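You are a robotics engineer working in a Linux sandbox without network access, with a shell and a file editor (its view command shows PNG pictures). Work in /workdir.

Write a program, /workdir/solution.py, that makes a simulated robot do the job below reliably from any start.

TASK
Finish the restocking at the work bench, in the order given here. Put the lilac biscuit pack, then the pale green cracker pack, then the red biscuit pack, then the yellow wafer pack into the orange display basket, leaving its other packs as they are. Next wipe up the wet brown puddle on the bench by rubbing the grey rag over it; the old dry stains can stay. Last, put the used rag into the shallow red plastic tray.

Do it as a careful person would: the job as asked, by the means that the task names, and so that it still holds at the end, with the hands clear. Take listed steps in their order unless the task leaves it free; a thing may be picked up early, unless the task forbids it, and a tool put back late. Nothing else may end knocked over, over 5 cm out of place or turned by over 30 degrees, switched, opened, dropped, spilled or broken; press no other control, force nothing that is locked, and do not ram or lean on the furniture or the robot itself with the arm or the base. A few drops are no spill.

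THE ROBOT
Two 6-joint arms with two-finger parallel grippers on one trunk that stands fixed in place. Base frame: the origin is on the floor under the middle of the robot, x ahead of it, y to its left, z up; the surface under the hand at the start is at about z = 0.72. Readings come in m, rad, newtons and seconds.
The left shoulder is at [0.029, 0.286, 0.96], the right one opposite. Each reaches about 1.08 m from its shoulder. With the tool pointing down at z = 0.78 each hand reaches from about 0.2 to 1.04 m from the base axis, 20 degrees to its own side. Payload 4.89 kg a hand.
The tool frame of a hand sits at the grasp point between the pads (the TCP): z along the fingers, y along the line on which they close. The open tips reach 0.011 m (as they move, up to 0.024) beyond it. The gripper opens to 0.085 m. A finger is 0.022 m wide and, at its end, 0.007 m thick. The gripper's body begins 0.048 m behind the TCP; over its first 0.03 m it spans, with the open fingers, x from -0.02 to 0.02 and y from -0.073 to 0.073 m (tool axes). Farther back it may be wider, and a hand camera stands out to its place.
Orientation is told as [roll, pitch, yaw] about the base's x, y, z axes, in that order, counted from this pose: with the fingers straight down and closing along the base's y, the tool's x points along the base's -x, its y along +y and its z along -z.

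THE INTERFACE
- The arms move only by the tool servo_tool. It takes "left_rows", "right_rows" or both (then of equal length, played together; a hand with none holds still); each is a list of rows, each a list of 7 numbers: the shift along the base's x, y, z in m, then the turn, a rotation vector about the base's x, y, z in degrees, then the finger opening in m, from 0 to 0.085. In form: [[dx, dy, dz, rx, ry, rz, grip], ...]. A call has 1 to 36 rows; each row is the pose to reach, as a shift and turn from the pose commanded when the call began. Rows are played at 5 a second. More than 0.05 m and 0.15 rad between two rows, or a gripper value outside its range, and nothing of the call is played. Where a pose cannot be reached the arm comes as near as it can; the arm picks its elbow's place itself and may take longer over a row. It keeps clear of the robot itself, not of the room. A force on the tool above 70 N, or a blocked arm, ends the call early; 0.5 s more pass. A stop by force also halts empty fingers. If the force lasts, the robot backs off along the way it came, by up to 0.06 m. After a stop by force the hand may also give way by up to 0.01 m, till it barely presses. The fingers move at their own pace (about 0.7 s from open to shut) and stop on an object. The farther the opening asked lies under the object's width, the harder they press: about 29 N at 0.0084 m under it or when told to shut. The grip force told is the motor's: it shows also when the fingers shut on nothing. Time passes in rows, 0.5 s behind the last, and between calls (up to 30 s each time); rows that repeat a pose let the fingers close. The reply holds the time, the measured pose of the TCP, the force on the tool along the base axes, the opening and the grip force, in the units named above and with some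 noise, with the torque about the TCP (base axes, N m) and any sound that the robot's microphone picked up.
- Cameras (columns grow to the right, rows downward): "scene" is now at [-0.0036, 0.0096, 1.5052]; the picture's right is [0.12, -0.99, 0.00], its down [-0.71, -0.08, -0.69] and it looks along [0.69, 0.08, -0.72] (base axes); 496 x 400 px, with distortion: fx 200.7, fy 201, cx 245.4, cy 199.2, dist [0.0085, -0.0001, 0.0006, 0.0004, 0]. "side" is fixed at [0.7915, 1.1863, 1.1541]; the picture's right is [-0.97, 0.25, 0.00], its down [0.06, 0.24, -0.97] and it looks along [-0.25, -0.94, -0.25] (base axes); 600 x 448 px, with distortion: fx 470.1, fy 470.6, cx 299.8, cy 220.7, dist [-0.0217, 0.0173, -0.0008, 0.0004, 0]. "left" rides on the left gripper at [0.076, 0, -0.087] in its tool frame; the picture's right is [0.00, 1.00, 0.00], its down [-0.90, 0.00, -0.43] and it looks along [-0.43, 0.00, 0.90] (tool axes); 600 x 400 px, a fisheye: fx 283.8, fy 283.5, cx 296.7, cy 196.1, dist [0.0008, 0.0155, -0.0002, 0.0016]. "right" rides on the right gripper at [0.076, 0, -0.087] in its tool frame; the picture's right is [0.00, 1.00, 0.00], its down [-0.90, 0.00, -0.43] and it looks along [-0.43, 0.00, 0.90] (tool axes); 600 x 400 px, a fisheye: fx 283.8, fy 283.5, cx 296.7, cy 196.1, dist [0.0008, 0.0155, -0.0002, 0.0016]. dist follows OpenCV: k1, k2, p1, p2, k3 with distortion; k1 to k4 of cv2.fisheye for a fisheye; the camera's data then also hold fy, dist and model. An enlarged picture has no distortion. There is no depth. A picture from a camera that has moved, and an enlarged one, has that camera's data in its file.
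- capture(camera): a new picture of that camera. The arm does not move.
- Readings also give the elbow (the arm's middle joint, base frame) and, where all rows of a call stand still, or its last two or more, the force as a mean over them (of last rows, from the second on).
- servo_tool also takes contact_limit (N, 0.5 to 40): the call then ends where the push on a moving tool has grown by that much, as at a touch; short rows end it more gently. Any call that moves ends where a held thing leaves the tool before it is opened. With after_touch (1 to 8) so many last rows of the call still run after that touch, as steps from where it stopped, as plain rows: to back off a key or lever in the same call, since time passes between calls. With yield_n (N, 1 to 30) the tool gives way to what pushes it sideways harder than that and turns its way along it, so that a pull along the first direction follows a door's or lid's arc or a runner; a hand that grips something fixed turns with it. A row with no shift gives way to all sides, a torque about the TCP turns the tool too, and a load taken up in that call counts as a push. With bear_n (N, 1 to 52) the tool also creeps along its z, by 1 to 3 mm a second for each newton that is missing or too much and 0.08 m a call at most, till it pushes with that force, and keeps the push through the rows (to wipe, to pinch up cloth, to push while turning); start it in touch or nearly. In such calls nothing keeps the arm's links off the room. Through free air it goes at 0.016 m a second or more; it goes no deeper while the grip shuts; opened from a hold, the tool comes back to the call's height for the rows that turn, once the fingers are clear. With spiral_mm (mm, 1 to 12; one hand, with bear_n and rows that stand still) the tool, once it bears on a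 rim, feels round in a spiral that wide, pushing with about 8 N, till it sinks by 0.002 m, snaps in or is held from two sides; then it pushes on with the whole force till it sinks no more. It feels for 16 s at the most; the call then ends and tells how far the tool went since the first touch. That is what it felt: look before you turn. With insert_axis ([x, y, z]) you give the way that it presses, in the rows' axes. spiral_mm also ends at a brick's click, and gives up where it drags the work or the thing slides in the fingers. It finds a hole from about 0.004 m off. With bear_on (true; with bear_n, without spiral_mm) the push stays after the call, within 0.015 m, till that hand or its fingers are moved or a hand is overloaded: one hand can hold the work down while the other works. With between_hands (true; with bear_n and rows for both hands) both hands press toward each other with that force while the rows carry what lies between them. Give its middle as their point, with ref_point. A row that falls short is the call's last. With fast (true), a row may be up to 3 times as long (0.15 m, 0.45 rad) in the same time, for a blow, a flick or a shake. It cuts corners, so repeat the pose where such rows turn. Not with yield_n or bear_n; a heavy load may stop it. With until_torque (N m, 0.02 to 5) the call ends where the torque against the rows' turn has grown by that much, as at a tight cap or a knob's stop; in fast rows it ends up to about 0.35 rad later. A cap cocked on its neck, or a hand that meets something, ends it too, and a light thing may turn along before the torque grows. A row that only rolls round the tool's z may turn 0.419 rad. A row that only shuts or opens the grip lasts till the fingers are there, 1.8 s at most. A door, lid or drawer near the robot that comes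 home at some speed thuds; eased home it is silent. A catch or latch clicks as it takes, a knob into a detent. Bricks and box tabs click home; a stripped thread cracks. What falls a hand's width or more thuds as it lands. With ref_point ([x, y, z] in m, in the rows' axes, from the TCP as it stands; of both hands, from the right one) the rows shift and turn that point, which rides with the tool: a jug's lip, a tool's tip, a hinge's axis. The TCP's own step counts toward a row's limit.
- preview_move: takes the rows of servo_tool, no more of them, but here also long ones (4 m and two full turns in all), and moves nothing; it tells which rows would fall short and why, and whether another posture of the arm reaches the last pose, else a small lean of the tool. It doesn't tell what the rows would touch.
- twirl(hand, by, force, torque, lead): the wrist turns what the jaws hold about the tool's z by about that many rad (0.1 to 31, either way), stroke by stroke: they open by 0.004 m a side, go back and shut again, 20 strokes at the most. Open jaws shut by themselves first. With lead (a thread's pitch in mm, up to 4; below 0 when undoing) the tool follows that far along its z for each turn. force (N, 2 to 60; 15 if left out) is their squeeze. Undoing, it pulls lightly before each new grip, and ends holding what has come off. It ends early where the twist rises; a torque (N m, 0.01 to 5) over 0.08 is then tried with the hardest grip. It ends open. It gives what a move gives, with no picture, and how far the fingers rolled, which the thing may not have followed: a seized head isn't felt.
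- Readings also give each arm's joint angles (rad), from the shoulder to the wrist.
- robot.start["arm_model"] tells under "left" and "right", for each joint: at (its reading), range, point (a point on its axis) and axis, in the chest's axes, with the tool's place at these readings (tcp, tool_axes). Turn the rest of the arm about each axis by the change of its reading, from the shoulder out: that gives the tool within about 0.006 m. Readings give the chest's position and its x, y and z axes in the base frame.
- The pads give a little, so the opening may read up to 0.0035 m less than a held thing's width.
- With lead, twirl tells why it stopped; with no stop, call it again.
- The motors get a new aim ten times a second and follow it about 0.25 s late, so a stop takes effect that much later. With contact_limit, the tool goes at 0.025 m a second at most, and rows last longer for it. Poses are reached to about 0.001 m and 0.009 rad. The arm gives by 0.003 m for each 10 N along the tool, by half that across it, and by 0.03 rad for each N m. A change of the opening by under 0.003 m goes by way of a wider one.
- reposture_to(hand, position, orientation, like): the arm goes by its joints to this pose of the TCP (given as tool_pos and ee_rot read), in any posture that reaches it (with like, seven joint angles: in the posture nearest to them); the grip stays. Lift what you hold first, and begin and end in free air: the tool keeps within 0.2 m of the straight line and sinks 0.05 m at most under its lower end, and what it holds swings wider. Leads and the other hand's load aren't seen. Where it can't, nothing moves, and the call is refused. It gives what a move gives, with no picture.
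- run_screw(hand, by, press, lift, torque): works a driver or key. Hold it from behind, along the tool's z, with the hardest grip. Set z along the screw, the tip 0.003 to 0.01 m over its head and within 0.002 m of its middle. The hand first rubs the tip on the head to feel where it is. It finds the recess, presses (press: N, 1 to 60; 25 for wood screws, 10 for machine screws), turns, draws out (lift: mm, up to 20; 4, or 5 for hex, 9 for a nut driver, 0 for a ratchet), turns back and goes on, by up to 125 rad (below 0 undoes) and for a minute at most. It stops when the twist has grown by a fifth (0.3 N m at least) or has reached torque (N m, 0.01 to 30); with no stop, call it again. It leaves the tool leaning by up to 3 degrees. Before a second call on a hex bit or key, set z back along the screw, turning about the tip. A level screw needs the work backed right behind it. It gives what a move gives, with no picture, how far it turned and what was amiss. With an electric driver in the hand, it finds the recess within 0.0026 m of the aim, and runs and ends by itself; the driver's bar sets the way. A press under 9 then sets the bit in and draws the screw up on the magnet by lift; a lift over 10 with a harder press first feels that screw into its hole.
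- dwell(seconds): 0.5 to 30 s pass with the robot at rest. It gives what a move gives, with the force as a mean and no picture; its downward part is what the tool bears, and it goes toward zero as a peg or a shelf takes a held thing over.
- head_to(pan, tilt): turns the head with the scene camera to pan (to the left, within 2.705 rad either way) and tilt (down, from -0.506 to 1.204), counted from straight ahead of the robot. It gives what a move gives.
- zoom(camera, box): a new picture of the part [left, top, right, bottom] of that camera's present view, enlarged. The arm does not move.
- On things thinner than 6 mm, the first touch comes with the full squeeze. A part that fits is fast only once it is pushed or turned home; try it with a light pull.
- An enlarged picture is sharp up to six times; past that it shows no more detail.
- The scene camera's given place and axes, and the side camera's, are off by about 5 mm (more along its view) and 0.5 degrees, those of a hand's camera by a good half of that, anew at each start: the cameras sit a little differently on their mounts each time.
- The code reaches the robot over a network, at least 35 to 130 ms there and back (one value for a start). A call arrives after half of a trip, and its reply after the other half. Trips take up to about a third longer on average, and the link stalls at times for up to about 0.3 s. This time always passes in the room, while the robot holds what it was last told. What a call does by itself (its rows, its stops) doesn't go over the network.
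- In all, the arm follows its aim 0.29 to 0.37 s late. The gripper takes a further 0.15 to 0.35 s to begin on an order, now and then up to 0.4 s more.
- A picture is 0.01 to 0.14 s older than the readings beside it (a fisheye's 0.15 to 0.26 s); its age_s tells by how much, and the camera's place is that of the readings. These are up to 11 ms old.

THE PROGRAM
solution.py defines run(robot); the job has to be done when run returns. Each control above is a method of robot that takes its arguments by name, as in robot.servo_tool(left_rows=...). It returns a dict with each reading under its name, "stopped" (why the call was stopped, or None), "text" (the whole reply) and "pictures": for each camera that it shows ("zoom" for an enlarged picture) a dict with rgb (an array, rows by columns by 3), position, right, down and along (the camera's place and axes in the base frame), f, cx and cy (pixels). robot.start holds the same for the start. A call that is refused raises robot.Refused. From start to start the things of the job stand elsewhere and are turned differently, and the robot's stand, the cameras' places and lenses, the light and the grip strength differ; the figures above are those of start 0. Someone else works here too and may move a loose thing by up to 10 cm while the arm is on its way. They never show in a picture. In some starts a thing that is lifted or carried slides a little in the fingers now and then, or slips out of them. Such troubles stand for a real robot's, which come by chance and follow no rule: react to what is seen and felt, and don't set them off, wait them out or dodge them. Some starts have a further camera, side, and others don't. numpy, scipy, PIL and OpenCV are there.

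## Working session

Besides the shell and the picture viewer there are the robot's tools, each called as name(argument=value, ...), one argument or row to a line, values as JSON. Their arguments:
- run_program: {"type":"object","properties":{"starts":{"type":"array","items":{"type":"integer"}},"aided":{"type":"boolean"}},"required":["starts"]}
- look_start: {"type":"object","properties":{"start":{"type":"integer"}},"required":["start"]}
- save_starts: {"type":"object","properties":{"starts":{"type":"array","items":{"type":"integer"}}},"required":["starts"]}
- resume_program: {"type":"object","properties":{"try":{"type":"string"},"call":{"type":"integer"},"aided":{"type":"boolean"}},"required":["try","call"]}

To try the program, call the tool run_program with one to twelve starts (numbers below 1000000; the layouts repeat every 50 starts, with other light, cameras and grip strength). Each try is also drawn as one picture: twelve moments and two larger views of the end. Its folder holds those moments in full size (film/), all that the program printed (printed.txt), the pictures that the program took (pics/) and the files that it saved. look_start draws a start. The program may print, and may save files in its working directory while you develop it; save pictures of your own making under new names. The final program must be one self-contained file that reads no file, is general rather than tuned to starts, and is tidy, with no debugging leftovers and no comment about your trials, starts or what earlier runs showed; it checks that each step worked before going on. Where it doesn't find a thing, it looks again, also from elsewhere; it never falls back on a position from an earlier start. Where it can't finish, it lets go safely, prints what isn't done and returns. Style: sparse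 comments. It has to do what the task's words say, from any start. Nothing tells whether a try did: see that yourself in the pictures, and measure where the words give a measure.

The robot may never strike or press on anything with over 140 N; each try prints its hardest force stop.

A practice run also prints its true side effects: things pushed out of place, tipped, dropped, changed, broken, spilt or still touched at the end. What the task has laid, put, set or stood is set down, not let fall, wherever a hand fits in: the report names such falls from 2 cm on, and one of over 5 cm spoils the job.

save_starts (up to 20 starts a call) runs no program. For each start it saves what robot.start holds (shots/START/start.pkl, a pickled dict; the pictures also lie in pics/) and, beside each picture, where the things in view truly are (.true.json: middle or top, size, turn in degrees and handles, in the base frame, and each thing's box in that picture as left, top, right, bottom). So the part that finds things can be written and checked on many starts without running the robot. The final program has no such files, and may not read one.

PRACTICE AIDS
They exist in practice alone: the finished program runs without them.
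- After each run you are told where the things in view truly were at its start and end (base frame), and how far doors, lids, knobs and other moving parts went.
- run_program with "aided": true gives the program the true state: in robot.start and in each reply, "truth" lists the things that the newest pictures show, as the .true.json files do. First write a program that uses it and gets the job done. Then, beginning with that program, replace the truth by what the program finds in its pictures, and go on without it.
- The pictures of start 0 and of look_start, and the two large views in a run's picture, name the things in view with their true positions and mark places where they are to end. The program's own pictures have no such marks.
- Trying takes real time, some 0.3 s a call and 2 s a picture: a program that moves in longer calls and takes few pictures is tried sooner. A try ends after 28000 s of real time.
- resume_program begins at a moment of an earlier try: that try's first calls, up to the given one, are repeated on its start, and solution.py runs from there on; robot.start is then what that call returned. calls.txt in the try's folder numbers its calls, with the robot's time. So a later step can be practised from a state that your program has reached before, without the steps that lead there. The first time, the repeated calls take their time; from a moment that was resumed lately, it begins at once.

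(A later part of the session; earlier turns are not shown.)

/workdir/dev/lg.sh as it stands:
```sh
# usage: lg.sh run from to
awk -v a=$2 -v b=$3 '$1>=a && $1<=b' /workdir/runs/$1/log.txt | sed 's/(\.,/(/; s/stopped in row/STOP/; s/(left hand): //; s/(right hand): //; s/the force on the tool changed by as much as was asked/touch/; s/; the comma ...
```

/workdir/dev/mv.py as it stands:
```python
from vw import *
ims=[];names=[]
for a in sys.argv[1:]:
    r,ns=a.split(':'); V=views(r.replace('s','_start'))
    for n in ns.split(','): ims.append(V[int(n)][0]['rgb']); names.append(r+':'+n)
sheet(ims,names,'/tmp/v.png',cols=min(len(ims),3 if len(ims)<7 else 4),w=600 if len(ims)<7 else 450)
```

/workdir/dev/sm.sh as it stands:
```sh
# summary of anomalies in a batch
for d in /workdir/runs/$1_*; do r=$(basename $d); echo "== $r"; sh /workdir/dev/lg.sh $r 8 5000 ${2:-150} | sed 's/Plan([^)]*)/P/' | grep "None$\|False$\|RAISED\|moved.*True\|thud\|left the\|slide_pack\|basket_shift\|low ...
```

```bash
cd /workdir/dev; sed -n 1,260p p1_vision.py
```

```text
"""Put four packs into the display basket, wipe up the puddle, and lay the rag in the tray."""
import copy
from collections import namedtuple
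from contextlib import suppress
from functools import cached_property

import cv2
import numpy as np
from scipy import ndimage
from scipy.spatial.transform import Rotation

Kind = namedtuple("Kind", "name colour length width height")
PACKS = (
    Kind("lilac biscuit pack", "lilac", 0.092, 0.068, 0.011),
    Kind("pale green cracker pack", "green", 0.092, 0.068, 0.011),
    Kind("red biscuit pack", "red", 0.120, 0.055, 0.013),
    Kind("yellow wafer pack", "yellow", 0.120, 0.055, 0.009),
)
TRAY = Kind("red tray", "dark red", 0.270, 0.170, 0.028)

BENCH_Z = 0.72
FLOOR_Z = BENCH_Z + 0.006
RIM_Z = BENCH_Z + 0.164
LIP_Z = BENCH_Z + 0.074
STOCK_Z = FLOOR_Z + 0.056
CLUTTER_Z = BENCH_Z + 0.09
# Basket frame: x along its length, y toward the high back wall.
RIM_SIDE, RIM_BACK, RIM_FRONT, RIM_CORNER = 0.23, 0.1925, 0.179, 0.062
FLARE = 0.22

SIDE = {"left": 1, "right": -1}
OPEN = 0.085
FINGER_HALF = 0.011
EDGE_BIAS = np.array([0.0014, 0.0, 0.0008])  # the fingers' lit faces blend into a pale bench
UP = np.array([0.0, 0.0, 1.0])


# ---------------------------------------------------------------- geometry

def wrap(angle, period=2 * np.pi):
    return (angle + period / 2) % period - period / 2


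def unit(v):
    return v / (np.linalg.norm(v, axis=-1, keepdims=True) + 1e-12)


def ramp(x, zero, one):
    return np.clip((x - zero) / (one - zero), 0, 1)


def at_height(xy, z):
    xy = np.asarray(xy, float)[..., :2]
    return np.concatenate([xy, np.broadcast_to(z, xy.shape[:-1])[..., None]], -1)


def to_world(pose, xy):
    """Points given in the frame of a planar pose (x, y, yaw), or of each of many poses."""
    pose, xy = np.asarray(pose, float), np.asarray(xy, float)
    x, y, yaw = pose.T[..., None] if pose.ndim > 1 else pose
    c, s = np.cos(yaw), np.sin(yaw)
    return np.stack([x + c * xy[..., 0] - s * xy[..., 1], y + s * xy[..., 0] + c * xy[..., 1]], -1)


def to_local(pose, points):
    dx, dy = points[..., 0] - pose[0], points[..., 1] - pose[1]
    c, s = np.cos(pose[2]), np.sin(pose[2])
    return np.stack([c * dx + s * dy, c * dy - s * dx], -1)


def corner_distance(a, b):
    """Signed distance to the region where a <= 0 and b <= 0."""
    return np.hypot(np.maximum(a, 0), np.maximum(b, 0)) + np.minimum(np.maximum(a, b), 0)


def half_size(kind):
    return np.array([kind.length, kind.width]) / 2


def outline_distance(kind, pose, points):
    local = np.abs(to_local(pose, points))
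    return corner_distance(local[..., 0] - kind.length / 2, local[..., 1] - kind.width / 2)


def tray_push(tray, points):
    """Distance of points from the tray, and the directions that lead away from it."""
    gap = outline_distance(TRAY, tray, points)
    slope = [outline_distance(TRAY, tray, points + step) - gap for step in 0.001 * np.eye(2)]
    return gap, unit(np.stack(slope, -1))


def tool_axes(rpy):
    return Rotation.from_euler("xyz", rpy).as_matrix() * [-1, 1, -1]


def tip_reach(opening):
    """How far the finger tips stand beyond the TCP."""
    return np.sqrt(0.0572 ** 2 - (opening / 2 - 0.0055) ** 2) - 0.0326


def maximise(score, start, span, rounds=4, steps=7):
    """Coarse-to-fine grid search; score takes an array of trials."""
    best, span = np.array(start, float), np.array(span, float)
    offsets = np.stack(np.meshgrid(*[np.linspace(-1, 1, steps)] * len(best)), -1)
    offsets = offsets.reshape(-1, len(best))
    for _ in range(rounds):
        trials = best + offsets * span
        values = score(trials)
        best, span = trials[values.argmax()], span * 0.45
    return best, float(values.max())


def sample(image, uv, border=cv2.BORDER_CONSTANT):
    count, channels = uv.size // 2, image.shape[2:]
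    rows = np.zeros((count // 512 + 1, 512, 2), np.float32)
    rows.reshape(-1, 2)[:count] = uv.reshape(-1, 2)
    values = cv2.remap(np.asarray(image, np.float32), rows, None, cv2.INTER_LINEAR, borderMode=border)
    return values.reshape(-1, *channels)[:count].reshape(uv.shape[:-1] + channels)


def blur(image, sigma):
    return cv2.GaussianBlur(np.asarray(image, np.float32), (0, 0), sigma)


class Grid:
    """A top-down raster; rows run along x and columns along y."""

    def __init__(self, centre, half, cell):
        self.cell = cell
        self.origin = np.asarray(centre[:2], float) - half
        self.shape = tuple(int(2 * h / cell) + 1 for h in np.broadcast_to(half, 2))
        self.xy = self.origin + cell * np.moveaxis(np.indices(self.shape), 0, -1)

    def read(self, values, points):
        cells = (points[..., :2] - self.origin) / self.cell
        return sample(values, cells[..., ::-1], cv2.BORDER_REPLICATE)

    def marked(self, points):
        mask = np.zeros(self.shape, bool)
        cells = ((points - self.origin) / self.cell).round().astype(int)
        mask[tuple(cells.clip(0, np.array(self.shape) - 1).T)] = True
        return mask

    def area(self, mask):
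        return float(mask.sum()) * self.cell ** 2

    def distance(self, mask):
        """Signed distance to a mask, negative inside it."""
        outside, inside = (np.minimum(cv2.distanceTransform(m.astype(np.uint8), cv2.DIST_L2, 5), 1e4)
                           for m in (~mask, mask))
        return np.where(mask, 0.5 - inside, outside - 0.5) * self.cell

    def grown(self, mask, radius):
        return self.distance(mask) < radius

    def closed(self, mask, radius):
        return self.grown(self.grown(mask, radius), -radius)

    def opened(self, mask, radius):
        return self.grown(self.grown(mask, -radius), radius)

    def blobs(self, mask, least, most=np.inf):
        labels, _ = ndimage.label(mask)
        areas = np.bincount(labels.ravel()) * self.cell ** 2
        return [labels == i for i in np.argsort(-areas) if i and least <= areas[i] <= most]

    def large(self, mask, least):
        return np.any([np.zeros_like(mask), *self.blobs(mask, least)], 0)

    def hull(self, mask):
        filled = np.zeros(self.shape, np.uint8)
        if mask.any():
            cv2.fillConvexPoly(filled, cv2.convexHull(cv2.findNonZero(mask.astype(np.uint8))), 1)
        return filled > 0

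    def rectangle(self, mask):
        """Pose of the smallest rectangle round a mask, with yaw along its longer side."""
        (x, y), (a, b), angle = cv2.minAreaRect((self.xy[mask] * 1000).astype(np.float32))
        return np.array([x / 1000, y / 1000, np.radians(angle if a >= b else angle + 90)])


WORKSPACE = Grid((0.68, 0.0), (0.52, 0.85), 0.0025)
BASKET_FLOOR = Grid((0.0, 0.0), (0.24, 0.20), 0.002)


# ---------------------------------------------------------------- pictures

def project(picture, points):
    rays = points - picture["position"]
    x, y, z = (rays @ np.asarray(picture[axis]) for axis in ("right", "down", "along"))
    k, model = picture.get("dist"), picture.get("model")
    if model == "fisheye":
        radius = np.hypot(x, y) + 1e-12
        angle = np.arctan2(radius, z)
        a2 = np.minimum(angle ** 2, 2.0)
        scale = angle * (1 + a2 * (k[0] + a2 * (k[1] + a2 * (k[2] + a2 * k[3])))) / radius
        u, v = x * scale, y * scale
    else:
        u, v = x / np.maximum(z, 1e-3), y / np.maximum(z, 1e-3)
        if k is not None:
            r2 = np.minimum(u * u + v * v, 4.0)
            scale = 1 + r2 * (k[0] + r2 * (k[1] + r2 * k[4])) + 2 * (k[2] * v + k[3] * u)
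            u, v = u * scale + k[3] * r2, v * scale + k[2] * r2
    return np.stack([picture["f"] * u + picture["cx"],
                     picture.get("fy", picture["f"]) * v + picture["cy"]], -1)


class View:
    """A picture whose colours are taken relative to the bench top's, with the robot masked out."""

    def __init__(self, picture, robot_spheres, white=None, known_bench=False):
        self.picture, self.known_bench = picture, known_bench
        raw = picture["rgb"].astype(np.float32)
        self.clear = self._clear_of(robot_spheres) & (raw.max(2) > 8)
        spots = at_height(Grid((0.56, 0.0), (0.26, 0.5), 0.01).xy, BENCH_Z)
        colours = self.at(raw, spots)[self.at(self.clear, spots) > 0.99]
        if white is None:
            pale = colours[(colours.min(1) > 0.6 * colours.max(1)) & (colours.max(1) > 90)]
            white = np.median(pale if len(pale) > 30 else raw.reshape(-1, 3), 0) + 1e-3
        levels = colours / white
        levels = levels[(levels.min(1) > 0.93 * levels.max(1)) & (levels.min(1) > 0.6)]
        self.white = white * (np.median(levels) if len(levels) > 200 else 1)
        rgb, clipped = raw / self.white, raw > 252
        # A clipped channel is taken to be at least as bright as the others.
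        least = np.where(clipped, rgb.max(2, keepdims=True), rgb).min(2, keepdims=True)
        self.rgb = blur(np.where(clipped, np.maximum(rgb, least), rgb), 0.7)
        self.glare = clipped[..., 0] & clipped[..., 1]
        hue, self.sat, self.value = cv2.split(cv2.cvtColor(self.rgb, cv2.COLOR_RGB2HSV))
        self.hue = np.where(hue > 300, hue - 360, hue)

    def _clear_of(self, spheres):
        picture = self.picture
        hidden = np.zeros(picture["rgb"].shape[:2], np.uint8)
        turns = np.linspace(0, 2 * np.pi, 16, endpoint=False)[:, None]
        for *centre, radius in spheres:
            ray = centre - np.asarray(picture["position"])
            if ray @ picture["along"] > 1.5 * radius:
                a = unit(np.cross(ray, picture["down"]))
                ring = centre + radius * (np.cos(turns) * a + np.sin(turns) * unit(np.cross(ray, a)))
                cv2.fillConvexPoly(hidden, project(picture, ring).clip(-2e4, 2e4).astype(np.int32), 1)
        return hidden == 0

    def at(self, image, points):
        return sample(image, project(self.picture, points))

    def top_down(self, image, grid, z=BENCH_Z):
        return self.at(image, at_height(grid.xy, z))

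    def seen(self, grid, z=BENCH_Z):
        return self.top_down(self.clear, grid, z) > 0.99

    def hue_near(self, middle, half, fade=4):
        return ramp(np.abs(self.hue - middle), half + fade, half)

    def likeness(self, colour):
        """How much each pixel looks like a colour, from 0 to 1."""
        sat, value = self.sat, self.value
        if colour == "lilac":
            return self.hue_near(248, 32, 15) * ramp(sat, 0.05, 0.115) * ramp(sat, 0.45, 0.35) \
                * ramp(value, 0.4, 0.55)
```

```bash
cd /workdir/dev; python3 mv.py 020s38:7,8,9,10; sh sm.sh 020 | grep -v "slide_pack (lilac)" | head -60; grep -l leant ../runs/020_*/*.txt
```

```text
== 020_start34
  37.8   play right 18  [0.761 -0.054 0.954] [0.002 -0.074 -0.218] err118 F [-3.0, 0.4, 2.4] w 0.0001 2.5 heard: thud STOP 15 the held thing left the 
  37.8 lay (lilac,P(-0.0720,0.0007)) RAISED Lost()
  87.3 pick (green,P) -> None
  97.5 pick (green,P) -> None
 114.2   play right 28  [0.509 -0.347 0.827] [0.002 -0.004 0.099] err411 F [1.5, -1.4, -1.6] w 0.0343 2.0 STOP 6 the held thing left the tool
 114.2 lay (green,P(-0.0013,0.0012)) RAISED Lost()
 176.7   play right 9  [0.795 0.006 0.776] [0.103 0.058 1.480] err1 F [-0.5, 0.0, 0.0] w 0.0048 1.7 STOP 9 the held thing left the tool
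 176.7 lay (red,P(0.0535,0.0033)) RAISED Lost()
 187.2 find_on_bench (V25,red,0.4500,.) -> None
 233.9 slide_pack (red) -> True
 333.4 find_on_bench (V39,dark red,0.5500) -> None
== 020_start35
  17.2 find_on_bench (V0,dark red,0.6000) -> None
  17.2 find_on_bench (V1,dark red,0.6000) -> None
  17.2 find_on_bench (V3,dark red,0.6000) -> None
  42.6   play left 17  [0.743 0.079 0.958] [-0.006 -0.070 0.569] err135 F [-2.5, -0.6, 1.5] w 0.0295 2.1 STOP 13 the held thing left the tool
  42.6 lay (lilac,P(-0.0658,0.0015)) RAISED Lost()
 135.5   play left 26  [0.632 -0.165 0.952] [-0.002 -0.031 -2.239] err287 F [-0.4, 0.5, -0.3] w 0.0418 2.1 heard: thud STOP 19 the held thing left the
 135.5 lay (green,P(-0.0342,0.0013)) RAISED Lost()
 196.2   play left 28  [0.529 -0.289 0.959] [0.000 0.075 0.654] err197 F [0.0, -0.3, 1.2] w 0.0 29.0 heard: thud STOP 18 the held thing left the tool
 196.2 lay (red,P(0.0753,0.0020)) RAISED Lost()
 226.8   play left 22  [0.643 -0.186 0.957] [0.000 0.072 1.642] err297 F [-1.3, -0.9, 0.9] w 0.0 33.2 heard: thud STOP 15 the held thing left the tool
 226.8 lay (red,P(0.0668,0.0017)) RAISED Lost()
 315.8 find_on_bench (V37,dark red,0.5500) -> None
== 020_start36
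  19.7 find_on_bench (V0,dark red,0.5500) -> None
  19.7 find_on_bench (V0,dark red,0.6000) -> None
  19.7 find_on_bench (V1,dark red,0.6000) -> None
  19.7 find_on_bench (V3,dark red,0.6000) -> None
  98.7 pick (red,P) -> None
 189.9 find_on_bench (V26,dark red,0.5500) -> None
== 020_start37
  18.8 find_on_bench (V0,yellow,0.7500,.) -> None
 154.3   play left 16  [0.750 -0.117 0.955] [0.010 0.288 -3.019] err224 F [-0.4, -0.4, 1.0] w 0.0 17.7 STOP 9 the held thing left the tool
 154.3 lay (yellow,P(0.2791,0.0004)) RAISED Lost()
 225.2 find_on_bench (V27,dark red,0.5500) -> None
== 020_start38
== 020_start39
  39.0   play right 18  [0.761 -0.018 0.959] [-0.079 -0.246 1.884] err172 F [-0.2, 0.5, 0.7] w 0.0001 19.6 heard: thud STOP 13 the held thing left the
  39.0 lay (lilac,P(-0.2374,-0.0072)) RAISED Lost()
 192.8 find_on_bench (V27,dark red,0.5500) -> None
== 020_start51
  47.9 basket_has_moved (V8,[0.911 -0.034 1.571]) -> True
  53.4 basket_shift (left) -> 0.0052
 100.6 lower (left,P) RAISED Lost()
 100.6 lay (green,P(0.0851,0.0009)) RAISED Lost()
 112.2 find_on_bench (V14,green,0.4500,.) -> None
 237.2 basket_has_moved (V27,[0.911 -0.034 1.579]) -> True
 242.8 basket_shift (left) -> 0.0056
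 272.0 find_on_bench (V32,dark red,0.5500) -> None
== 020_start52
 182.7 find_on_bench (V24,dark red,0.5500) -> None
== 020_start60
  19.4 find_on_bench (V0,dark red,0.6000) -> None
  19.4 find_on_bench (V1,dark red,0.6000) -> None
  19.4 find_on_bench (V3,dark red,0.6000) -> None
 190.4   play right 18  [0.747 -0.148 0.960] [-0.002 0.189 -2.282] err194 F [1.0, 0.6, 1.1] w 0.0 16.9 heard: thud STOP 13 the held thing left the too
 190.4 lay (yellow,P(0.1975,-0.0001)) RAISED Lost()
 219.7   play right 18  [0.650 -0.237 0.920] [0.003 0.213 -2.096] err333 F [-0.7, -0.2, 0.0] w 0.0001 16.9 STOP 8 the held thing left the tool
```

View /tmp/v.png

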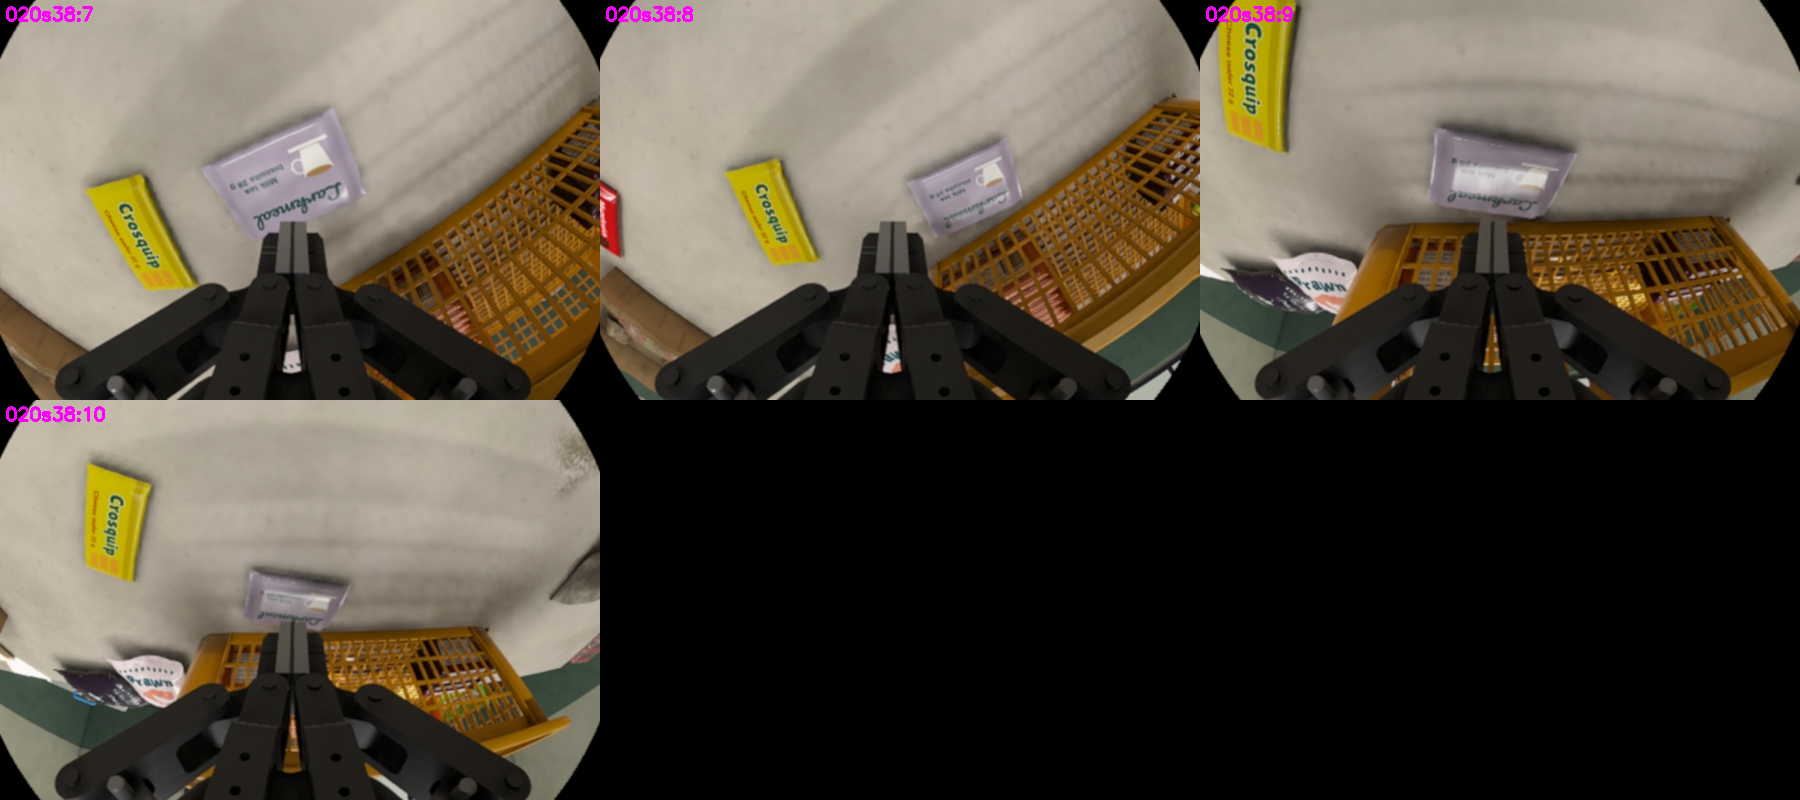

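```bash
cd /workdir/dev; sed -n 260,624p p1_vision.py
```

```text
                * ramp(value, 0.4, 0.55)
        if colour == "green":
            return self.hue_near(135, 35, 20) * ramp(sat, 0.04, 0.11) * ramp(sat, 0.36, 0.28) \
                * ramp(value, 0.35, 0.5)
        if colour == "red":
            return self.hue_near(-3, 14) * ramp(sat, 0.12, 0.4) * ramp(value, 0.35, 0.5)
        if colour == "dark red":
            return self.hue_near(-4, 16) * ramp(sat, 0.15, 0.5) * ramp(value, 0.15, 0.25)
        if colour == "yellow":
            return self.hue_near(61, 11) * ramp(sat, 0.12, 0.5) * ramp(value, 0.45, 0.6)
        if colour == "orange":
            return self.hue_near(39, 8) * ramp(sat, 0.25, 0.6) * ramp(value, 0.25, 0.4)
        if colour == "brown":
            return self.hue_near(31, 8) * ramp(sat, 0.1, 0.45) * ramp(value, 0.25, 0.35)
        return ramp(sat, 0.16, 0.1) * ramp(value, 0.62, 0.78)

    @cached_property
    def bare(self):
        """The part of the workspace where bare bench top shows."""
        pale = (self.top_down(self.likeness("bench"), WORKSPACE) > 0.5) & self.seen(WORKSPACE)
        return WORKSPACE.large(WORKSPACE.opened(pale, 0.008), 0.03)

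    @cached_property
    def bench(self):
        """The bench top in view, with all that lies on it."""
        return WORKSPACE.hull(self.bare | self.known_bench) & self.seen(WORKSPACE)


def mount_error(view, tcp, axes, opening):
    """Offset of a hand camera in tool axes, told by where its open fingers show, and the fit."""
    tip, inner, step = tip_reach(opening), opening / 2, 0.0007
    edges = [((FINGER_HALF, inner + t, tip), (0, 0, 1.5)) for t in np.linspace(0.0015, 0.005, 6)]
    edges += [((t, inner, tip), (0, -1, 0.5)) for t in np.linspace(-0.008, 0.008, 5)]
    edges += [((-FINGER_HALF, inner, tip - t), (-1, -0.7, 0)) for t in np.linspace(0.004, 0.026, 5)]
    points, normals = (np.vstack([part, part * [1, -1, 1]]) @ axes.T
                       for part in np.array(edges).transpose(1, 0, 2))
    light = ramp(view.value, 0.2, 0.9)

    def contrast(offsets, spread):
        middle = tcp + points - (offsets @ axes.T)[:, None]
        return (view.at(light, middle + spread * normals)
                - view.at(light, middle - spread * normals)).mean(1)

    offset, _ = maximise(lambda o: contrast(o, step) + contrast(o, 2.5 * step) / 2,
                         [0, 0, 0], [0.009] * 3, steps=13)
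    return offset - EDGE_BIAS, float(contrast(offset[None], 2.5 * step)[0])


# ---------------------------------------------------------------- finding things

Outline = namedtuple("Outline", "pose base contrast sharpness")
Rag = namedtuple("Rag", "points core folds")


def fit_outline(view, likeness, kind, seeds, base):
    """Fit a rectangle of known size that lies at a given height."""
    z = base + kind.height * (0.85 if kind is TRAY else 0.6)
    along = np.linspace(-0.85, 0.85, 12)
    normals = np.repeat([[1, 0], [-1, 0], [0, 1], [0, -1]], len(along), 0)
    edge = (normals + np.tile(along, 4)[:, None] * np.abs(normals[:, ::-1])) * half_size(kind)

    def contrast(poses, spread):
        inside, outside = (at_height(to_world(poses, edge + s * normals), z) for s in (-spread, spread))
        weight = 0.4 + 0.6 * view.at(view.clear, outside)
        return ((view.at(likeness, inside) - view.at(likeness, outside)) * weight).mean(1)

    seeds = np.array(seeds, float)
    seed = seeds[(contrast(seeds, 0.004) + contrast(seeds, 0.01)).argmax()]
    pose, sharpness = maximise(lambda p: sum(contrast(p, s) for s in (0.001, 0.003, 0.006)),
                               seed, [0.015, 0.015, 0.12], rounds=5)
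    return Outline(pose, base, max(contrast(pose[None], s)[0] for s in (0.0035, 0.007)), sharpness)


def find_outlines(view, likeness, kind, grid, region, base):
    """Fits to all patches of a colour that are about as large as the thing."""
    mask = (view.top_down(likeness * view.clear, grid, base + 0.7 * kind.height) > 0.5) & region
    mask = grid.large(grid.closed(mask, 0.004), 0.0002)
    area = kind.length * kind.width
    blobs = grid.blobs(grid.opened(ndimage.binary_fill_holes(mask), 0.006), 0.3 * area, 1.8 * area)
    if kind is not TRAY:
        # A pack that lies on its face shows its colour only round a white label.
        blobs += [grid.hull(mask & group) for reach in (0.015, 0.045)
                  for group in grid.blobs(grid.grown(mask, reach), 0.6 * area)]
    fits = []
    for blob in blobs:
        if 0.3 * area <= grid.area(blob) <= 1.8 * area:
            frame = grid.rectangle(blob)
            if any(fit.contrast > 0.7 and outline_distance(kind, fit.pose, frame) < 0 for fit in fits):
                continue
            # Part of the thing may be hidden, so each corner of what shows is tried as a true corner.
            seeds = []
            for turned in (frame, frame + np.pi / 2 * UP):
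                slack = half_size(kind) - np.abs(to_local(turned, grid.xy[blob])).max(0)
                shifts = slack * [[0, 0], [1, 1], [1, -1], [-1, 1], [-1, -1]]
                seeds.extend(at_height(to_world(turned, shifts), turned[2]))
            fits.append(fit_outline(view, likeness, kind, seeds, base))
    return fits


def stands_out(view, kind, fit):
    """Whether an outline is strong, or at least has bare bench all round it."""
    points = Grid(fit.pose, kind.length, 0.003).xy
    ring = at_height(points[np.abs(outline_distance(kind, fit.pose, points) - 0.014) < 0.006], BENCH_Z)
    seen = view.at(view.clear, ring)
    return fit.contrast > 0.75 or view.at(view.likeness("bench"), ring) @ seen > 0.7 * seen.sum()


def find_on_bench(view, kind, least, accept=lambda fit: True):
    """Outline of the pack or tray of this kind on the bench, or None."""
    off_bench = WORKSPACE.distance(view.bench)
    fits = find_outlines(view, view.likeness(kind.colour), kind, WORKSPACE, off_bench < 0.05, BENCH_Z)
    fits = [fit for fit in fits if fit.contrast > least and accept(fit)
            and WORKSPACE.read(off_bench, fit.pose[None])[0] < kind.width / 3]
    return max(fits, key=lambda fit: fit.sharpness, default=None)


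def find_in_basket(view, kind, basket):
    """Outline of a pack that lies in the basket at any height, or None."""
    grid = Grid(basket, 0.28, 0.0025)
    inside = (np.abs(to_local(basket, grid.xy)) < [0.21, 0.16]).all(-1)
    likeness = view.likeness(kind.colour) * ~view.glare
    fits = [fit for base in np.linspace(FLOOR_Z, STOCK_Z, 6)
            for fit in find_outlines(view, likeness, kind, grid, inside, base) if fit.contrast > 0.35]
    if not fits:
        return None
    best = max(fits, key=lambda fit: fit.sharpness)
    bases = np.unique(np.maximum(best.base + np.linspace(-0.009, 0.009, 7), FLOOR_Z))
    return max((fit_outline(view, likeness, kind, [best.pose], base) for base in bases),
               key=lambda fit: fit.sharpness)


def shows_at(view, kind, pose, top):
    """Whether a pack's colour, or glare that would hide it, runs along the inside of its outline."""
    points = Grid(pose, 0.07, 0.002).xy
    border = points[np.abs(outline_distance(kind, pose, points) + 0.005) < 0.005]
    return view.at(np.maximum(view.likeness(kind.colour), view.glare), at_height(border, top)).mean() > 0.3


def rim_outline():
    """Points on the outer edge of the basket's rim: places, outward normals, heights."""
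    half = [(x, RIM_BACK, 0, 1, RIM_Z) for x in np.linspace(0.01, 0.16, 9)]
    half += [(RIM_SIDE - RIM_CORNER * (1 - np.cos(a)), RIM_BACK - RIM_CORNER * (1 - np.sin(a)),
              np.cos(a), np.sin(a), RIM_Z) for a in np.radians([22, 45, 68])]
    half += [(RIM_SIDE, y, 1, 0, RIM_Z) for y in np.linspace(-0.075, 0.12, 12)]
    half += [(x, -RIM_FRONT, 0, -1, LIP_Z) for x in np.linspace(0.015, 0.14, 5)]
    points = np.vstack([half, np.array(half) * [-1, 1, -1, 1, 1]])
    return points[:, :2], points[:, 2:4], points[:, 4]


def rim_contrast(view, orange, poses, spread):
    """How well the rim is orange and what lies just outside the basket's silhouette is not."""
    edge, normals, z = rim_outline()
    inside, outside = (at_height(to_world(poses, edge + s * normals), z) for s in (-spread, spread))
    flare = FLARE * (z - BENCH_Z)[:, None]
    foot = at_height(to_world(poses, edge + (spread - flare) * normals), BENCH_Z)
    sight = view.picture["position"] - outside
    wall_shows = (sight * unit(outside - inside)).sum(-1) > FLARE * sight[..., 2]
    outside = np.where(wall_shows[..., None], foot, outside)
    return ((view.at(orange, inside) - view.at(orange, outside)) * view.at(view.clear, outside)).mean(1)


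def find_basket(views):
    """Rough pose of the basket from any views, or None."""
    oranges = [view.likeness("orange") for view in views]
    votes = sum(view.top_down(orange, WORKSPACE, LIP_Z) for view, orange in zip(views, oranges))
    votes = ndimage.uniform_filter(votes, int(0.35 / WORKSPACE.cell))
    middle = WORKSPACE.xy[np.unravel_index(votes.argmax(), votes.shape)]

    def score(poses):
        return sum(rim_contrast(view, orange, poses, 0.011) for view, orange in zip(views, oranges))

    places = Grid(middle, 0.15, 0.012).xy.reshape(-1, 2)
    seeds = []
    for yaw in np.radians(np.arange(0, 360, 6)):
        poses = at_height(places, yaw)
        values = score(poses)
        seeds.append((values.max(), poses[values.argmax()]))
    seeds.sort(key=lambda seed: -seed[0])
    pose, value = max((maximise(score, seed, [0.012, 0.012, 0.06], 3) for _, seed in seeds[:6]),
                      key=lambda fit: fit[1])
    return pose if value > 0.3 else None


def refine_basket(view, pose):
    """Pose of the basket from a view above it, and the share of the rim in view that fits."""
    orange = view.likeness("orange")
    pose, _ = maximise(lambda p: rim_contrast(view, orange, p, 0.009), pose, [0.03, 0.03, 0.12], 1, 11)
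    pose, _ = maximise(lambda p: sum(rim_contrast(view, orange, p, s) for s in (0.0015, 0.004)),
                       pose, [0.01, 0.01, 0.04], steps=9)
    edge, normals, z = rim_outline()
    seen = view.at(view.clear, at_height(to_world(pose, edge + 0.005 * normals), z)).mean()
    return pose, float(rim_contrast(view, orange, pose[None], 0.005)[0] / max(seen, 0.3))


def basket_has_moved(view, pose):
    """Whether the rim in a close view fits clearly better somewhere else."""
    orange = view.likeness("orange")

    def best(span, steps):
        return maximise(lambda p: rim_contrast(view, orange, p, 0.009), pose, span, 3, steps)[1]

    return best([0.11, 0.11, 0.2], 13) > 1.2 * best([0.002, 0.002, 0.01], 3) + 0.05


def find_stock(view, basket):
    """Where the basket's own packs stand, as a mask on its floor, and what part of that was seen."""
    grid = BASKET_FLOOR
    # Near zero for any blend of the orange lattice and the bench under it.
    purple = view.rgb @ np.float32([1, -2, 1]) / (view.rgb.sum(2) + 0.05)
    inside = (np.abs(grid.xy) < [0.19, 0.14]).all(-1)
    stock, seen = inside.copy(), np.zeros_like(inside)
    # A standing pack hides the floor under it as well as a plane near its top.
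    for z in (FLOOR_Z + 0.004, STOCK_Z - 0.018):
        points = at_height(to_world(basket, grid.xy), z)
        clear = (view.at(view.clear, points) > 0.99) & inside
        if not clear.any():
            continue
        tint = view.at(purple, points)
        foreign = grid.large((tint > np.percentile(blur(tint, 3)[clear], 40) + 0.065) & clear, 0.0002)
        foreign = grid.opened(ndimage.binary_fill_holes(grid.closed(foreign, 0.008)), 0.008)
        stock &= np.any([~clear] + [grid.hull(blob) for blob in grid.blobs(foreign, 0.001)], 0)
        seen |= clear
    return stock, seen


def find_puddle(view):
    """Points of the wet puddle: the deepest brown patch that has bare bench round it."""
    grid = WORKSPACE
    brown = view.top_down(view.likeness("brown"), grid)
    bare, bench = view.bare, view.bench
    best, best_area = None, 0.0003
    for blob in grid.blobs(grid.closed((brown > 0.25) & bench, 0.005), 0.0005, 0.03):
        gap = grid.distance(blob)
        deep = grid.area(blob & (brown > 0.6))
        if bare[(gap > 0.008) & (gap < 0.02)].mean() > 0.6 and deep > best_area:
            best, best_area = blob, deep
    return None if best is None else grid.xy[ndimage.binary_fill_holes(best)]


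def find_rag(view, tray=None):
    """Points of the rag, those well inside its edge and the middle of its folds, or None."""
    grid, z = WORKSPACE, BENCH_Z + 0.012
    bare, bench = view.bare, view.bench
    if not bare.any():
        return None
    value, sat = view.top_down(view.value, grid, z), view.top_down(view.sat, grid, z)
    neutral = (sat < 0.1) | (sat < 0.25) & (view.top_down(view.hue_near(45, 40), grid, z) > 0.5)
    size = int(0.3 / grid.cell)
    light = (ndimage.uniform_filter(value * bare, size) + 0.01) \
        / (ndimage.uniform_filter(bare.astype(float), size) + 0.01)
    grey = grid.grown(bench, -0.006) & (value < 0.8 * light) & neutral
    if tray is not None:
        grey |= (outline_distance(TRAY, tray, grid.xy) < -0.004) & view.seen(grid, z) & (sat < 0.3)
    shade = np.log(value + 0.05)
    mottle = np.abs(blur(shade, 1.0) - blur(shade, 3.0))
    best, best_score = None, 0.0
    for blob in grid.blobs(grid.opened(grid.closed(grid.opened(grey, 0.004), 0.008), 0.014), 0.004, 0.09):
        core = grid.grown(ndimage.binary_fill_holes(blob), -0.018)
        # Shadows are smooth, cloth is not.
        score = ramp(np.median(mottle[core]), 0.008, 0.016) * grid.area(core) if core.any() else 0
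        if score > best_score:
            best, best_score = (blob, core), score
    if best is None:
        return None
    blob, core = best
    return Rag(grid.xy[blob], grid.xy[core], np.average(grid.xy[core], 0, mottle[core] ** 2))


def bared_share(view, points):
    """How much of the place where the rag lay now shows as bare bench or tray."""
    grid = Grid(points.mean(0), 0.25, WORKSPACE.cell)
    place = grid.grown(grid.closed(grid.marked(points), 0.005), -0.012) & view.seen(grid)
    bare = grid.opened(view.top_down(view.likeness("bench") + view.likeness(TRAY.colour), grid) > 0.5, 0.008)
    return (bare & place).sum() / max(place.sum(), 1)


def find_clutter(view):
    """Bulky things on the bench, which the hand has to keep off."""
    grid = WORKSPACE
    bulky = (view.top_down(view.sat, grid) > 0.2) & view.bench
    return grid.large(grid.opened(grid.closed(bulky, 0.005), 0.036), 0.008)


def brown_tint(view, grid):
    """How much browner than the bench round it each cell is, and which cells can be judged."""
    rgb = blur(view.top_down(view.rgb, grid), 0.0015 / grid.cell)
    tint = (rgb[..., 0] + rgb[..., 1] - 2 * rgb[..., 2]) / (rgb[..., 0] + rgb[..., 1] + 1e-3)
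    seen = grid.grown(view.seen(grid), -0.006) & (rgb.max(2) > 0.4)
    plain = seen & (np.abs(tint) < 0.08)
    for limit in (0.025, 0.015):
        ground = blur(tint * plain, 0.025 / grid.cell) / (blur(plain, 0.025 / grid.cell) + 1e-4)
        plain = seen & (np.abs(tint - ground) < limit)
    return tint - ground, seen


# ---------------------------------------------------------------- the arm's shape

UPPER_ARM, FOREARM, WRIST_LINK, WRIST_OFFSET, HAND_LENGTH = 0.425, 0.392, 0.1, 0.134, 0.242
Posture = namedtuple("Posture", "heading stretch roll wrist knuckle forearm_end elbow across")


def shoulder(hand):
    return np.array([0.06, 0.42 * SIDE[hand], 0.96])


def posture(hand, tcp, axes):
    """The elbow-up posture for one pose of the tool, or for each of many."""
    wrist = tcp - HAND_LENGTH * axes[..., 2]
    x, y, _ = np.moveaxis(wrist - shoulder(hand), -1, 0)
    heading = np.arctan2(y, x) + SIDE[hand] * np.arcsin(np.minimum(WRIST_OFFSET / np.hypot(x, y), 1))
    left = np.stack([-np.sin(heading), np.cos(heading), 0 * heading], -1)
    link = unit(np.cross(axes[..., 2], left))
    knuckle = wrist - WRIST_LINK * link
    across = SIDE[hand] * left
    span = knuckle + WRIST_OFFSET * across - shoulder(hand)
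    stretch = np.linalg.norm(span, axis=-1, keepdims=True)
    along = (stretch ** 2 + UPPER_ARM ** 2 - FOREARM ** 2) / (2 * stretch)
    rise = np.sqrt(np.maximum(UPPER_ARM ** 2 - along ** 2, 0))
    elbow = shoulder(hand) + (along * span + rise * np.cross(span, left)) / stretch
    roll = np.arctan2(-(axes[..., 1] * link).sum(-1), -(axes[..., 0] * link).sum(-1))
    return Posture(heading, stretch[..., 0], roll, wrist, knuckle, shoulder(hand) + span, elbow, across)


def hand_spheres(opening):
    """The gripper with its camera as spheres (x, y, z, radius) in tool axes."""
    inner, tip = opening / 2, tip_reach(opening)
    finger = [(0.005, inner + 0.005, tip - 0.006, 0.0075), (0.005, inner + 0.007, tip - 0.018, 0.009),
              (0.005, inner + 0.007, tip - 0.032, 0.009)]
    finger += list(np.linspace((0.011, inner + 0.0225, tip - 0.053, 0.01), (0.011, 0.06, -0.088, 0.011), 3))
    spheres = [np.array(finger) * [a, b, 1, 1] for a in (1, -1) for b in (1, -1)]
    spheres.append([(0, 0, -z, 0.04) for z in np.linspace(0.115, HAND_LENGTH, 6)])
    spheres.append([(-0.042, y, -z, 0.019) for y in (-0.008, 0.008) for z in (0.09, 0.11)])
    spheres.append([(0.081, 0, -0.097, 0.02), (0.055, 0, -0.11, 0.013)])
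    return np.vstack(spheres)


def arm_spheres(hand, tcp, axes, opening, whole=False):
    """Centres (poses, spheres, 3) and radii of the hand, wrist and forearm, or of the whole arm."""
    local, arm = hand_spheres(opening), posture(hand, tcp, axes)
    # The wrist's sensor does not feel these links, so they are drawn larger than they look.
    overhang = (0 if whole else 0.085) * unit(arm.forearm_end - arm.elbow)
    links = [(arm.wrist, 1.4 * arm.knuckle - 0.4 * arm.wrist, 6, 0.05),
             (arm.knuckle, arm.forearm_end + 0.035 * arm.across, 7, 0.05),
             (arm.forearm_end + overhang, (arm.forearm_end + arm.elbow) / 2, 10, 0.052)]
    if whole:
        inward = -0.138 * arm.across
        links += [(tcp + axes @ [0, 0.045, -0.062], tcp + axes @ [0, -0.045, -0.062], 7, 0.021),
                  (arm.wrist - 0.03 * axes[..., 2], arm.knuckle, 5, 0.055),
                  (arm.forearm_end, arm.elbow, 14, 0.055),
                  (arm.elbow, arm.elbow + 1.2 * inward, 6, 0.075),
                  (arm.elbow + inward, shoulder(hand) + inward, 14, 0.065)]
    centres = [tcp[:, None] + local[:, :3] @ axes.transpose(0, 2, 1)]
    centres += [np.linspace(a, b, count, axis=1) for a, b, count, _ in links]
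    radii = [local[:, 3]] + [np.full(count, radius) for _, _, count, radius in links]
    return np.concatenate(centres, 1), np.concatenate(radii)


def robot_spheres(readings):
    spheres = []
    for hand in SIDE:
        centres, radii = arm_spheres(hand, np.array([readings[hand + "_tool_pos"]]),
                                     tool_axes([readings[hand + "_ee_rot"]]),
                                     readings[hand + "_gripper_width"], whole=True)
        spheres.append(np.column_stack([centres[0], radii * 1.1 + 0.002]))
    return np.vstack(spheres)
```

```bash
cd /workdir/dev; cat t5.py; cat t4.py; cat ed.py; cat p9_debug.py; cat build.sh; cat x_drop.py; ls ../shots | tr '\n' ' '
```

```text
from t4 import *
np.set_printoptions(precision=3)
def case(s,basket,laid,kind,pose,base):
    S=scene(s); S.packs={kind:Outline(np.array(pose),base,1,1)}
    for k,(p,b) in laid.items(): S.note_laid(PACKS[k],Outline(np.array(p),b,1,1))
    if S.in_basket(S.packs[kind].pose): S.landings=[to_local(S.basket,np.array(pose))]
    for i in range(3):
        t=time.time(); p=max((S.plan(h,kind) for h in SIDE),key=lambda p:p.score)
        room=max(r[0] for r,_ in S.pick_options(p.hand,kind,p.grip))
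        print(s,kind.colour,p.hand,'room %.1f clr %.1f'%(room*1000,p.clearance*1000),p.grip.lean.round(2),p.spot,'top',p.top,[np.linalg.norm(l-p.spot[:2]).round(3) for l in S.landings],'%.1fs'%(time.time()-t))
        if room>0.002: break
        t=time.time(); sl=max((S.plan_slide(h,kind,np.ones(WORKSPACE.shape,bool)) for h in SIDE),key=lambda p:p.score); print('    ',sl.hand,sl.rpy,sl.way,'room %.1f score %.1f'%(sl.room*1000,sl.score*1000),'%.1fs'%(time.time()-t))
        if sl.room<0: break
        S.packs[kind]=Outline(S.packs[kind].pose+sl.way,base,1,1)
r=np.radians
case(2,0,{0:((0.952,-0.045,4.281),0.726)},PACKS[1],(0.880,-0.047,0.375),0.726)
case(3,0,{0:((0.948,-0.053,2.26),0.726),1:((0.932,-0.05,-0.996),0.737),2:((0.938,-0.051,0.549),0.748)},PACKS[3],(0.972,0.055,3.128),0.726)
case(12,0,{0:((0.95,-0.039,r(-110)),0.726),1:((0.953,-0.043,r(-113)),0.737),2:((0.954,-0.045,r(179)),0.748)},PACKS[3],(0.878,-0.083,2.4),0.735)
case(10,0,{},PACKS[0],(0.708,0.053,1.64),0.72)
from lib import *
from tr import truth
import time,sys
np.set_printoptions(precision=0,suppress=True,linewidth=200)
N=['tea biscuit pack','cracker pack','cream biscuit pack','wafer pack']
def scene(s):
    T=truth(s); rag=np.array(T['dust rag']['centre'][:2]); t=T.get('orange display basket',{'top':rag+[0.284,-0.369],'yaw':90})
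    S=Scene(); S.basket=np.array([*t['top'][:2],np.radians(t['yaw'])]); x,y=np.moveaxis(BASKET_FLOOR.xy,-1,0)
    S.stock=BASKET_FLOOR.distance(((x<-0.049)&(y>-0.105)|(x>0.086)&(y>0.052))&(abs(x)<0.19)&(abs(y)<0.14))
    S.packs={k:Outline(np.array([*T[n]['centre'][:2],np.radians(T[n]['yaw'])]),BENCH_Z,1,1) for k,n in zip(PACKS,N) if n in T}
    return S
if __name__=='__main__':
  for s in map(int,sys.argv[1:]):
    S=scene(s)
    print('start',s,S.basket*100,end=': ')
    for k in PACKS:
        if k not in S.packs: continue
        t0=time.time(); P=[S.plan(h,k) for h in SIDE]; p=max(P,key=lambda p:p.score)
        room=max(r[0] for r,_ in S.pick_options(p.hand,k,p.grip))
        print(p.hand[0],'c%.0f r%.0f l%.0f'%(p.clearance*1000,room*1000,np.degrees(p.grip.lean)),p.spot[:2]*1000,'t%.0f'%(p.top*1000-726),end=' | ')
        S.laid[k]=(p.spot,p.top); del S.packs[k]
    print('%.1fs'%(time.time()-t0))
def sub(path, old, new):
    s=open(path).read()
    assert s.count(old)==1, (s.count(old), old[:80])
    open(path,'w').write(s.replace(old,new))
def between(path, a, b, new):
    s=open(path).read()
    assert s.count(a)==1, (s.count(a), a)
    i=s.index(a); j=s.index(b,i+1) if b else len(s)
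    open(path,'w').write(s[:i]+new+s[j:])
V,P,J,D='p1_vision.py','p2_plan.py','p3_job.py','p9_debug.py'


# ---- debug harness (practice only)
import pickle, time, traceback
_LOG=open('log.txt','w'); _V=[]; _J={}
def _fmt(x):
    if isinstance(x,Kind): return x.colour
    if isinstance(x,Plan): return 'Plan(%s lean%.0f sh%.0f spot%s rpy%s place%s clr%.0f sc%.0f)'%(x.hand,np.degrees(x.grip.lean),x.grip.shift*1000,_fmt(x.spot),_fmt(x.rpy),_fmt(x.place),x.clearance*1000,x.score*1000)
    if isinstance(x,View): return 'V%d'%getattr(x,'n',-1)
    if isinstance(x,np.ndarray): return '['+' '.join('%.3f'%v for v in x.ravel())+']' if x.size<8 else 'arr%s'%(x.shape,)
    if isinstance(x,(float,np.floating)): return '%.4f'%x
    if isinstance(x,(list,tuple)): return '('+','.join(_fmt(v) for v in x)+')'
    if isinstance(x,(str,bool,int,np.bool_)) or x is None: return str(x)
    return '.'
def _say(*a):
    print('%6.1f'%_J['j'].body.readings['clock'] if _J else '',*a,file=_LOG,flush=True)
def _trace(owner,name):
    f=owner[name] if isinstance(owner,dict) else getattr(owner,name)
    def g(*a,**k):
        try: r=f(*a,**k)
        except Exception as e:
            _say(name,_fmt(a),'RAISED',repr(e)); raise
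        _say(name,_fmt(a),'->',_fmt(r)); return r
    if isinstance(owner,dict): owner[name]=g
    else: setattr(owner,name,g)
for _n in 'bared_share find_on_bench shows_at find_basket refine_basket find_in_basket find_puddle find_rag grip_in_hand basket_has_moved'.split():
    if _n in globals(): _trace(globals(),_n)
for _c,_ns in ((Scene,'plan plan_slide'),(Job,'pick lay lower locate take_rag rub lay_rag slide_pack basket_shift wipe stow_rag survey let_go nudge_pack'),(Body,'')):
    for _n in _ns.split():
        if hasattr(_c,_n): _trace(_c,_n)
_fo=fit_outline
def fit_outline(view,l,kind,seeds,base):
    r=_fo(view,l,kind,seeds,base)
    if base==0: _say('inhand',_fmt(r))
    return r
_play=Body.play
def _p(self,hand,shifts,**o):
    goal=self.tcp(hand)+shifts[-1][:3]
    try: return _play(self,hand,shifts,**o)
    finally:
        r=self.readings; ex=[l[:130] for l in r['text'].split('\n') if not l.startswith(('left','right','clock','chest','head'))]
        if np.linalg.norm(goal-self.tcp(hand))>0.012 and not r['stopped'] and not o: ex=[r['text'].replace('\n',' | ')]
        _say('  play',hand,len(shifts),o or '',_fmt(self.tcp(hand)),_fmt(self.rpy(hand)),'err%.0f'%(1000*np.linalg.norm(goal-self.tcp(hand))),'F',r[hand+'_ft_force'],'w',self.width(hand),r[hand+'_finger_force'],*ex)
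Body.play=_p
_view=Body.view
def _v(self,camera,picture):
    v=_view(self,camera,picture); v.n=len(_V)
    _V.append((dict(v.picture),{k:x for k,x in self.readings.items() if k.startswith(('left','right','clock','truth'))},camera)); return v
Body.view=_v
_init=Job.__init__
def _i(self,robot):
    _init(self,robot); _J['j']=self
Job.__init__=_i
_run=run
def run(robot):
    t=time.process_time()
    try: _run(robot)
    finally:
        j=_J['j']; _say('cpu',time.process_time()-t,'todo',j.todo)
        pickle.dump(_V,open('views.pkl','wb')); pickle.dump((j.scene.basket,j.scene.stock,j.scene.clutter<0),open('scene.pkl','wb'))
cd /workdir/dev; cat p1_vision.py p2_plan.py p3_job.py > lib.py
if [ "$1" = final ]; then cp lib.py ../solution.py; else cat lib.py p9_debug.py $2 > ../solution.py; fi
python3 -c "import lib"

# forced slips above the basket (practice only)
_rng=np.random.default_rng(); _dropped={}
_lay0=Job.lay
def _lay(self,kind,plan,grip):
    if not _dropped:
        seed=int(abs(self.body.robot.start['pictures']['scene']['position'][0])*1e7)
        _dropped['rng']=np.random.default_rng(seed); _dropped['kinds']=[PACKS[i] for i in _dropped['rng'].permutation(4)[:2]]
    if kind in _dropped['kinds']:
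        _dropped['kinds'].remove(kind); r=_dropped['rng']; b=self.body; h=plan.hand
        self.travel(h,plan.entry,plan.rpy)
        if r.uniform()<0.5: b.go(h,plan.entry+r.uniform(0,0.6)*(plan.place-plan.entry),pace=0.03)
        else: b.go(h,plan.entry+np.array([r.uniform(-0.12,0),r.uniform(-0.08,0.03),0.01]),plan.rpy+[0,0,r.uniform(-0.3,0.3)])
        b.grip(h,OPEN); b.grip(h,0); _say('FORCED DROP',kind.colour); raise Lost
    return _lay0(self,kind,plan,grip)
Job.lay=_lay
0 1 10 11 12 13 14 15 16 17 18 19 2 20 21 22 23 24 25 26 27 28 29 3 30 31 32 33 34 35 36 37 38 39 4 5 6 7 8 9 
```

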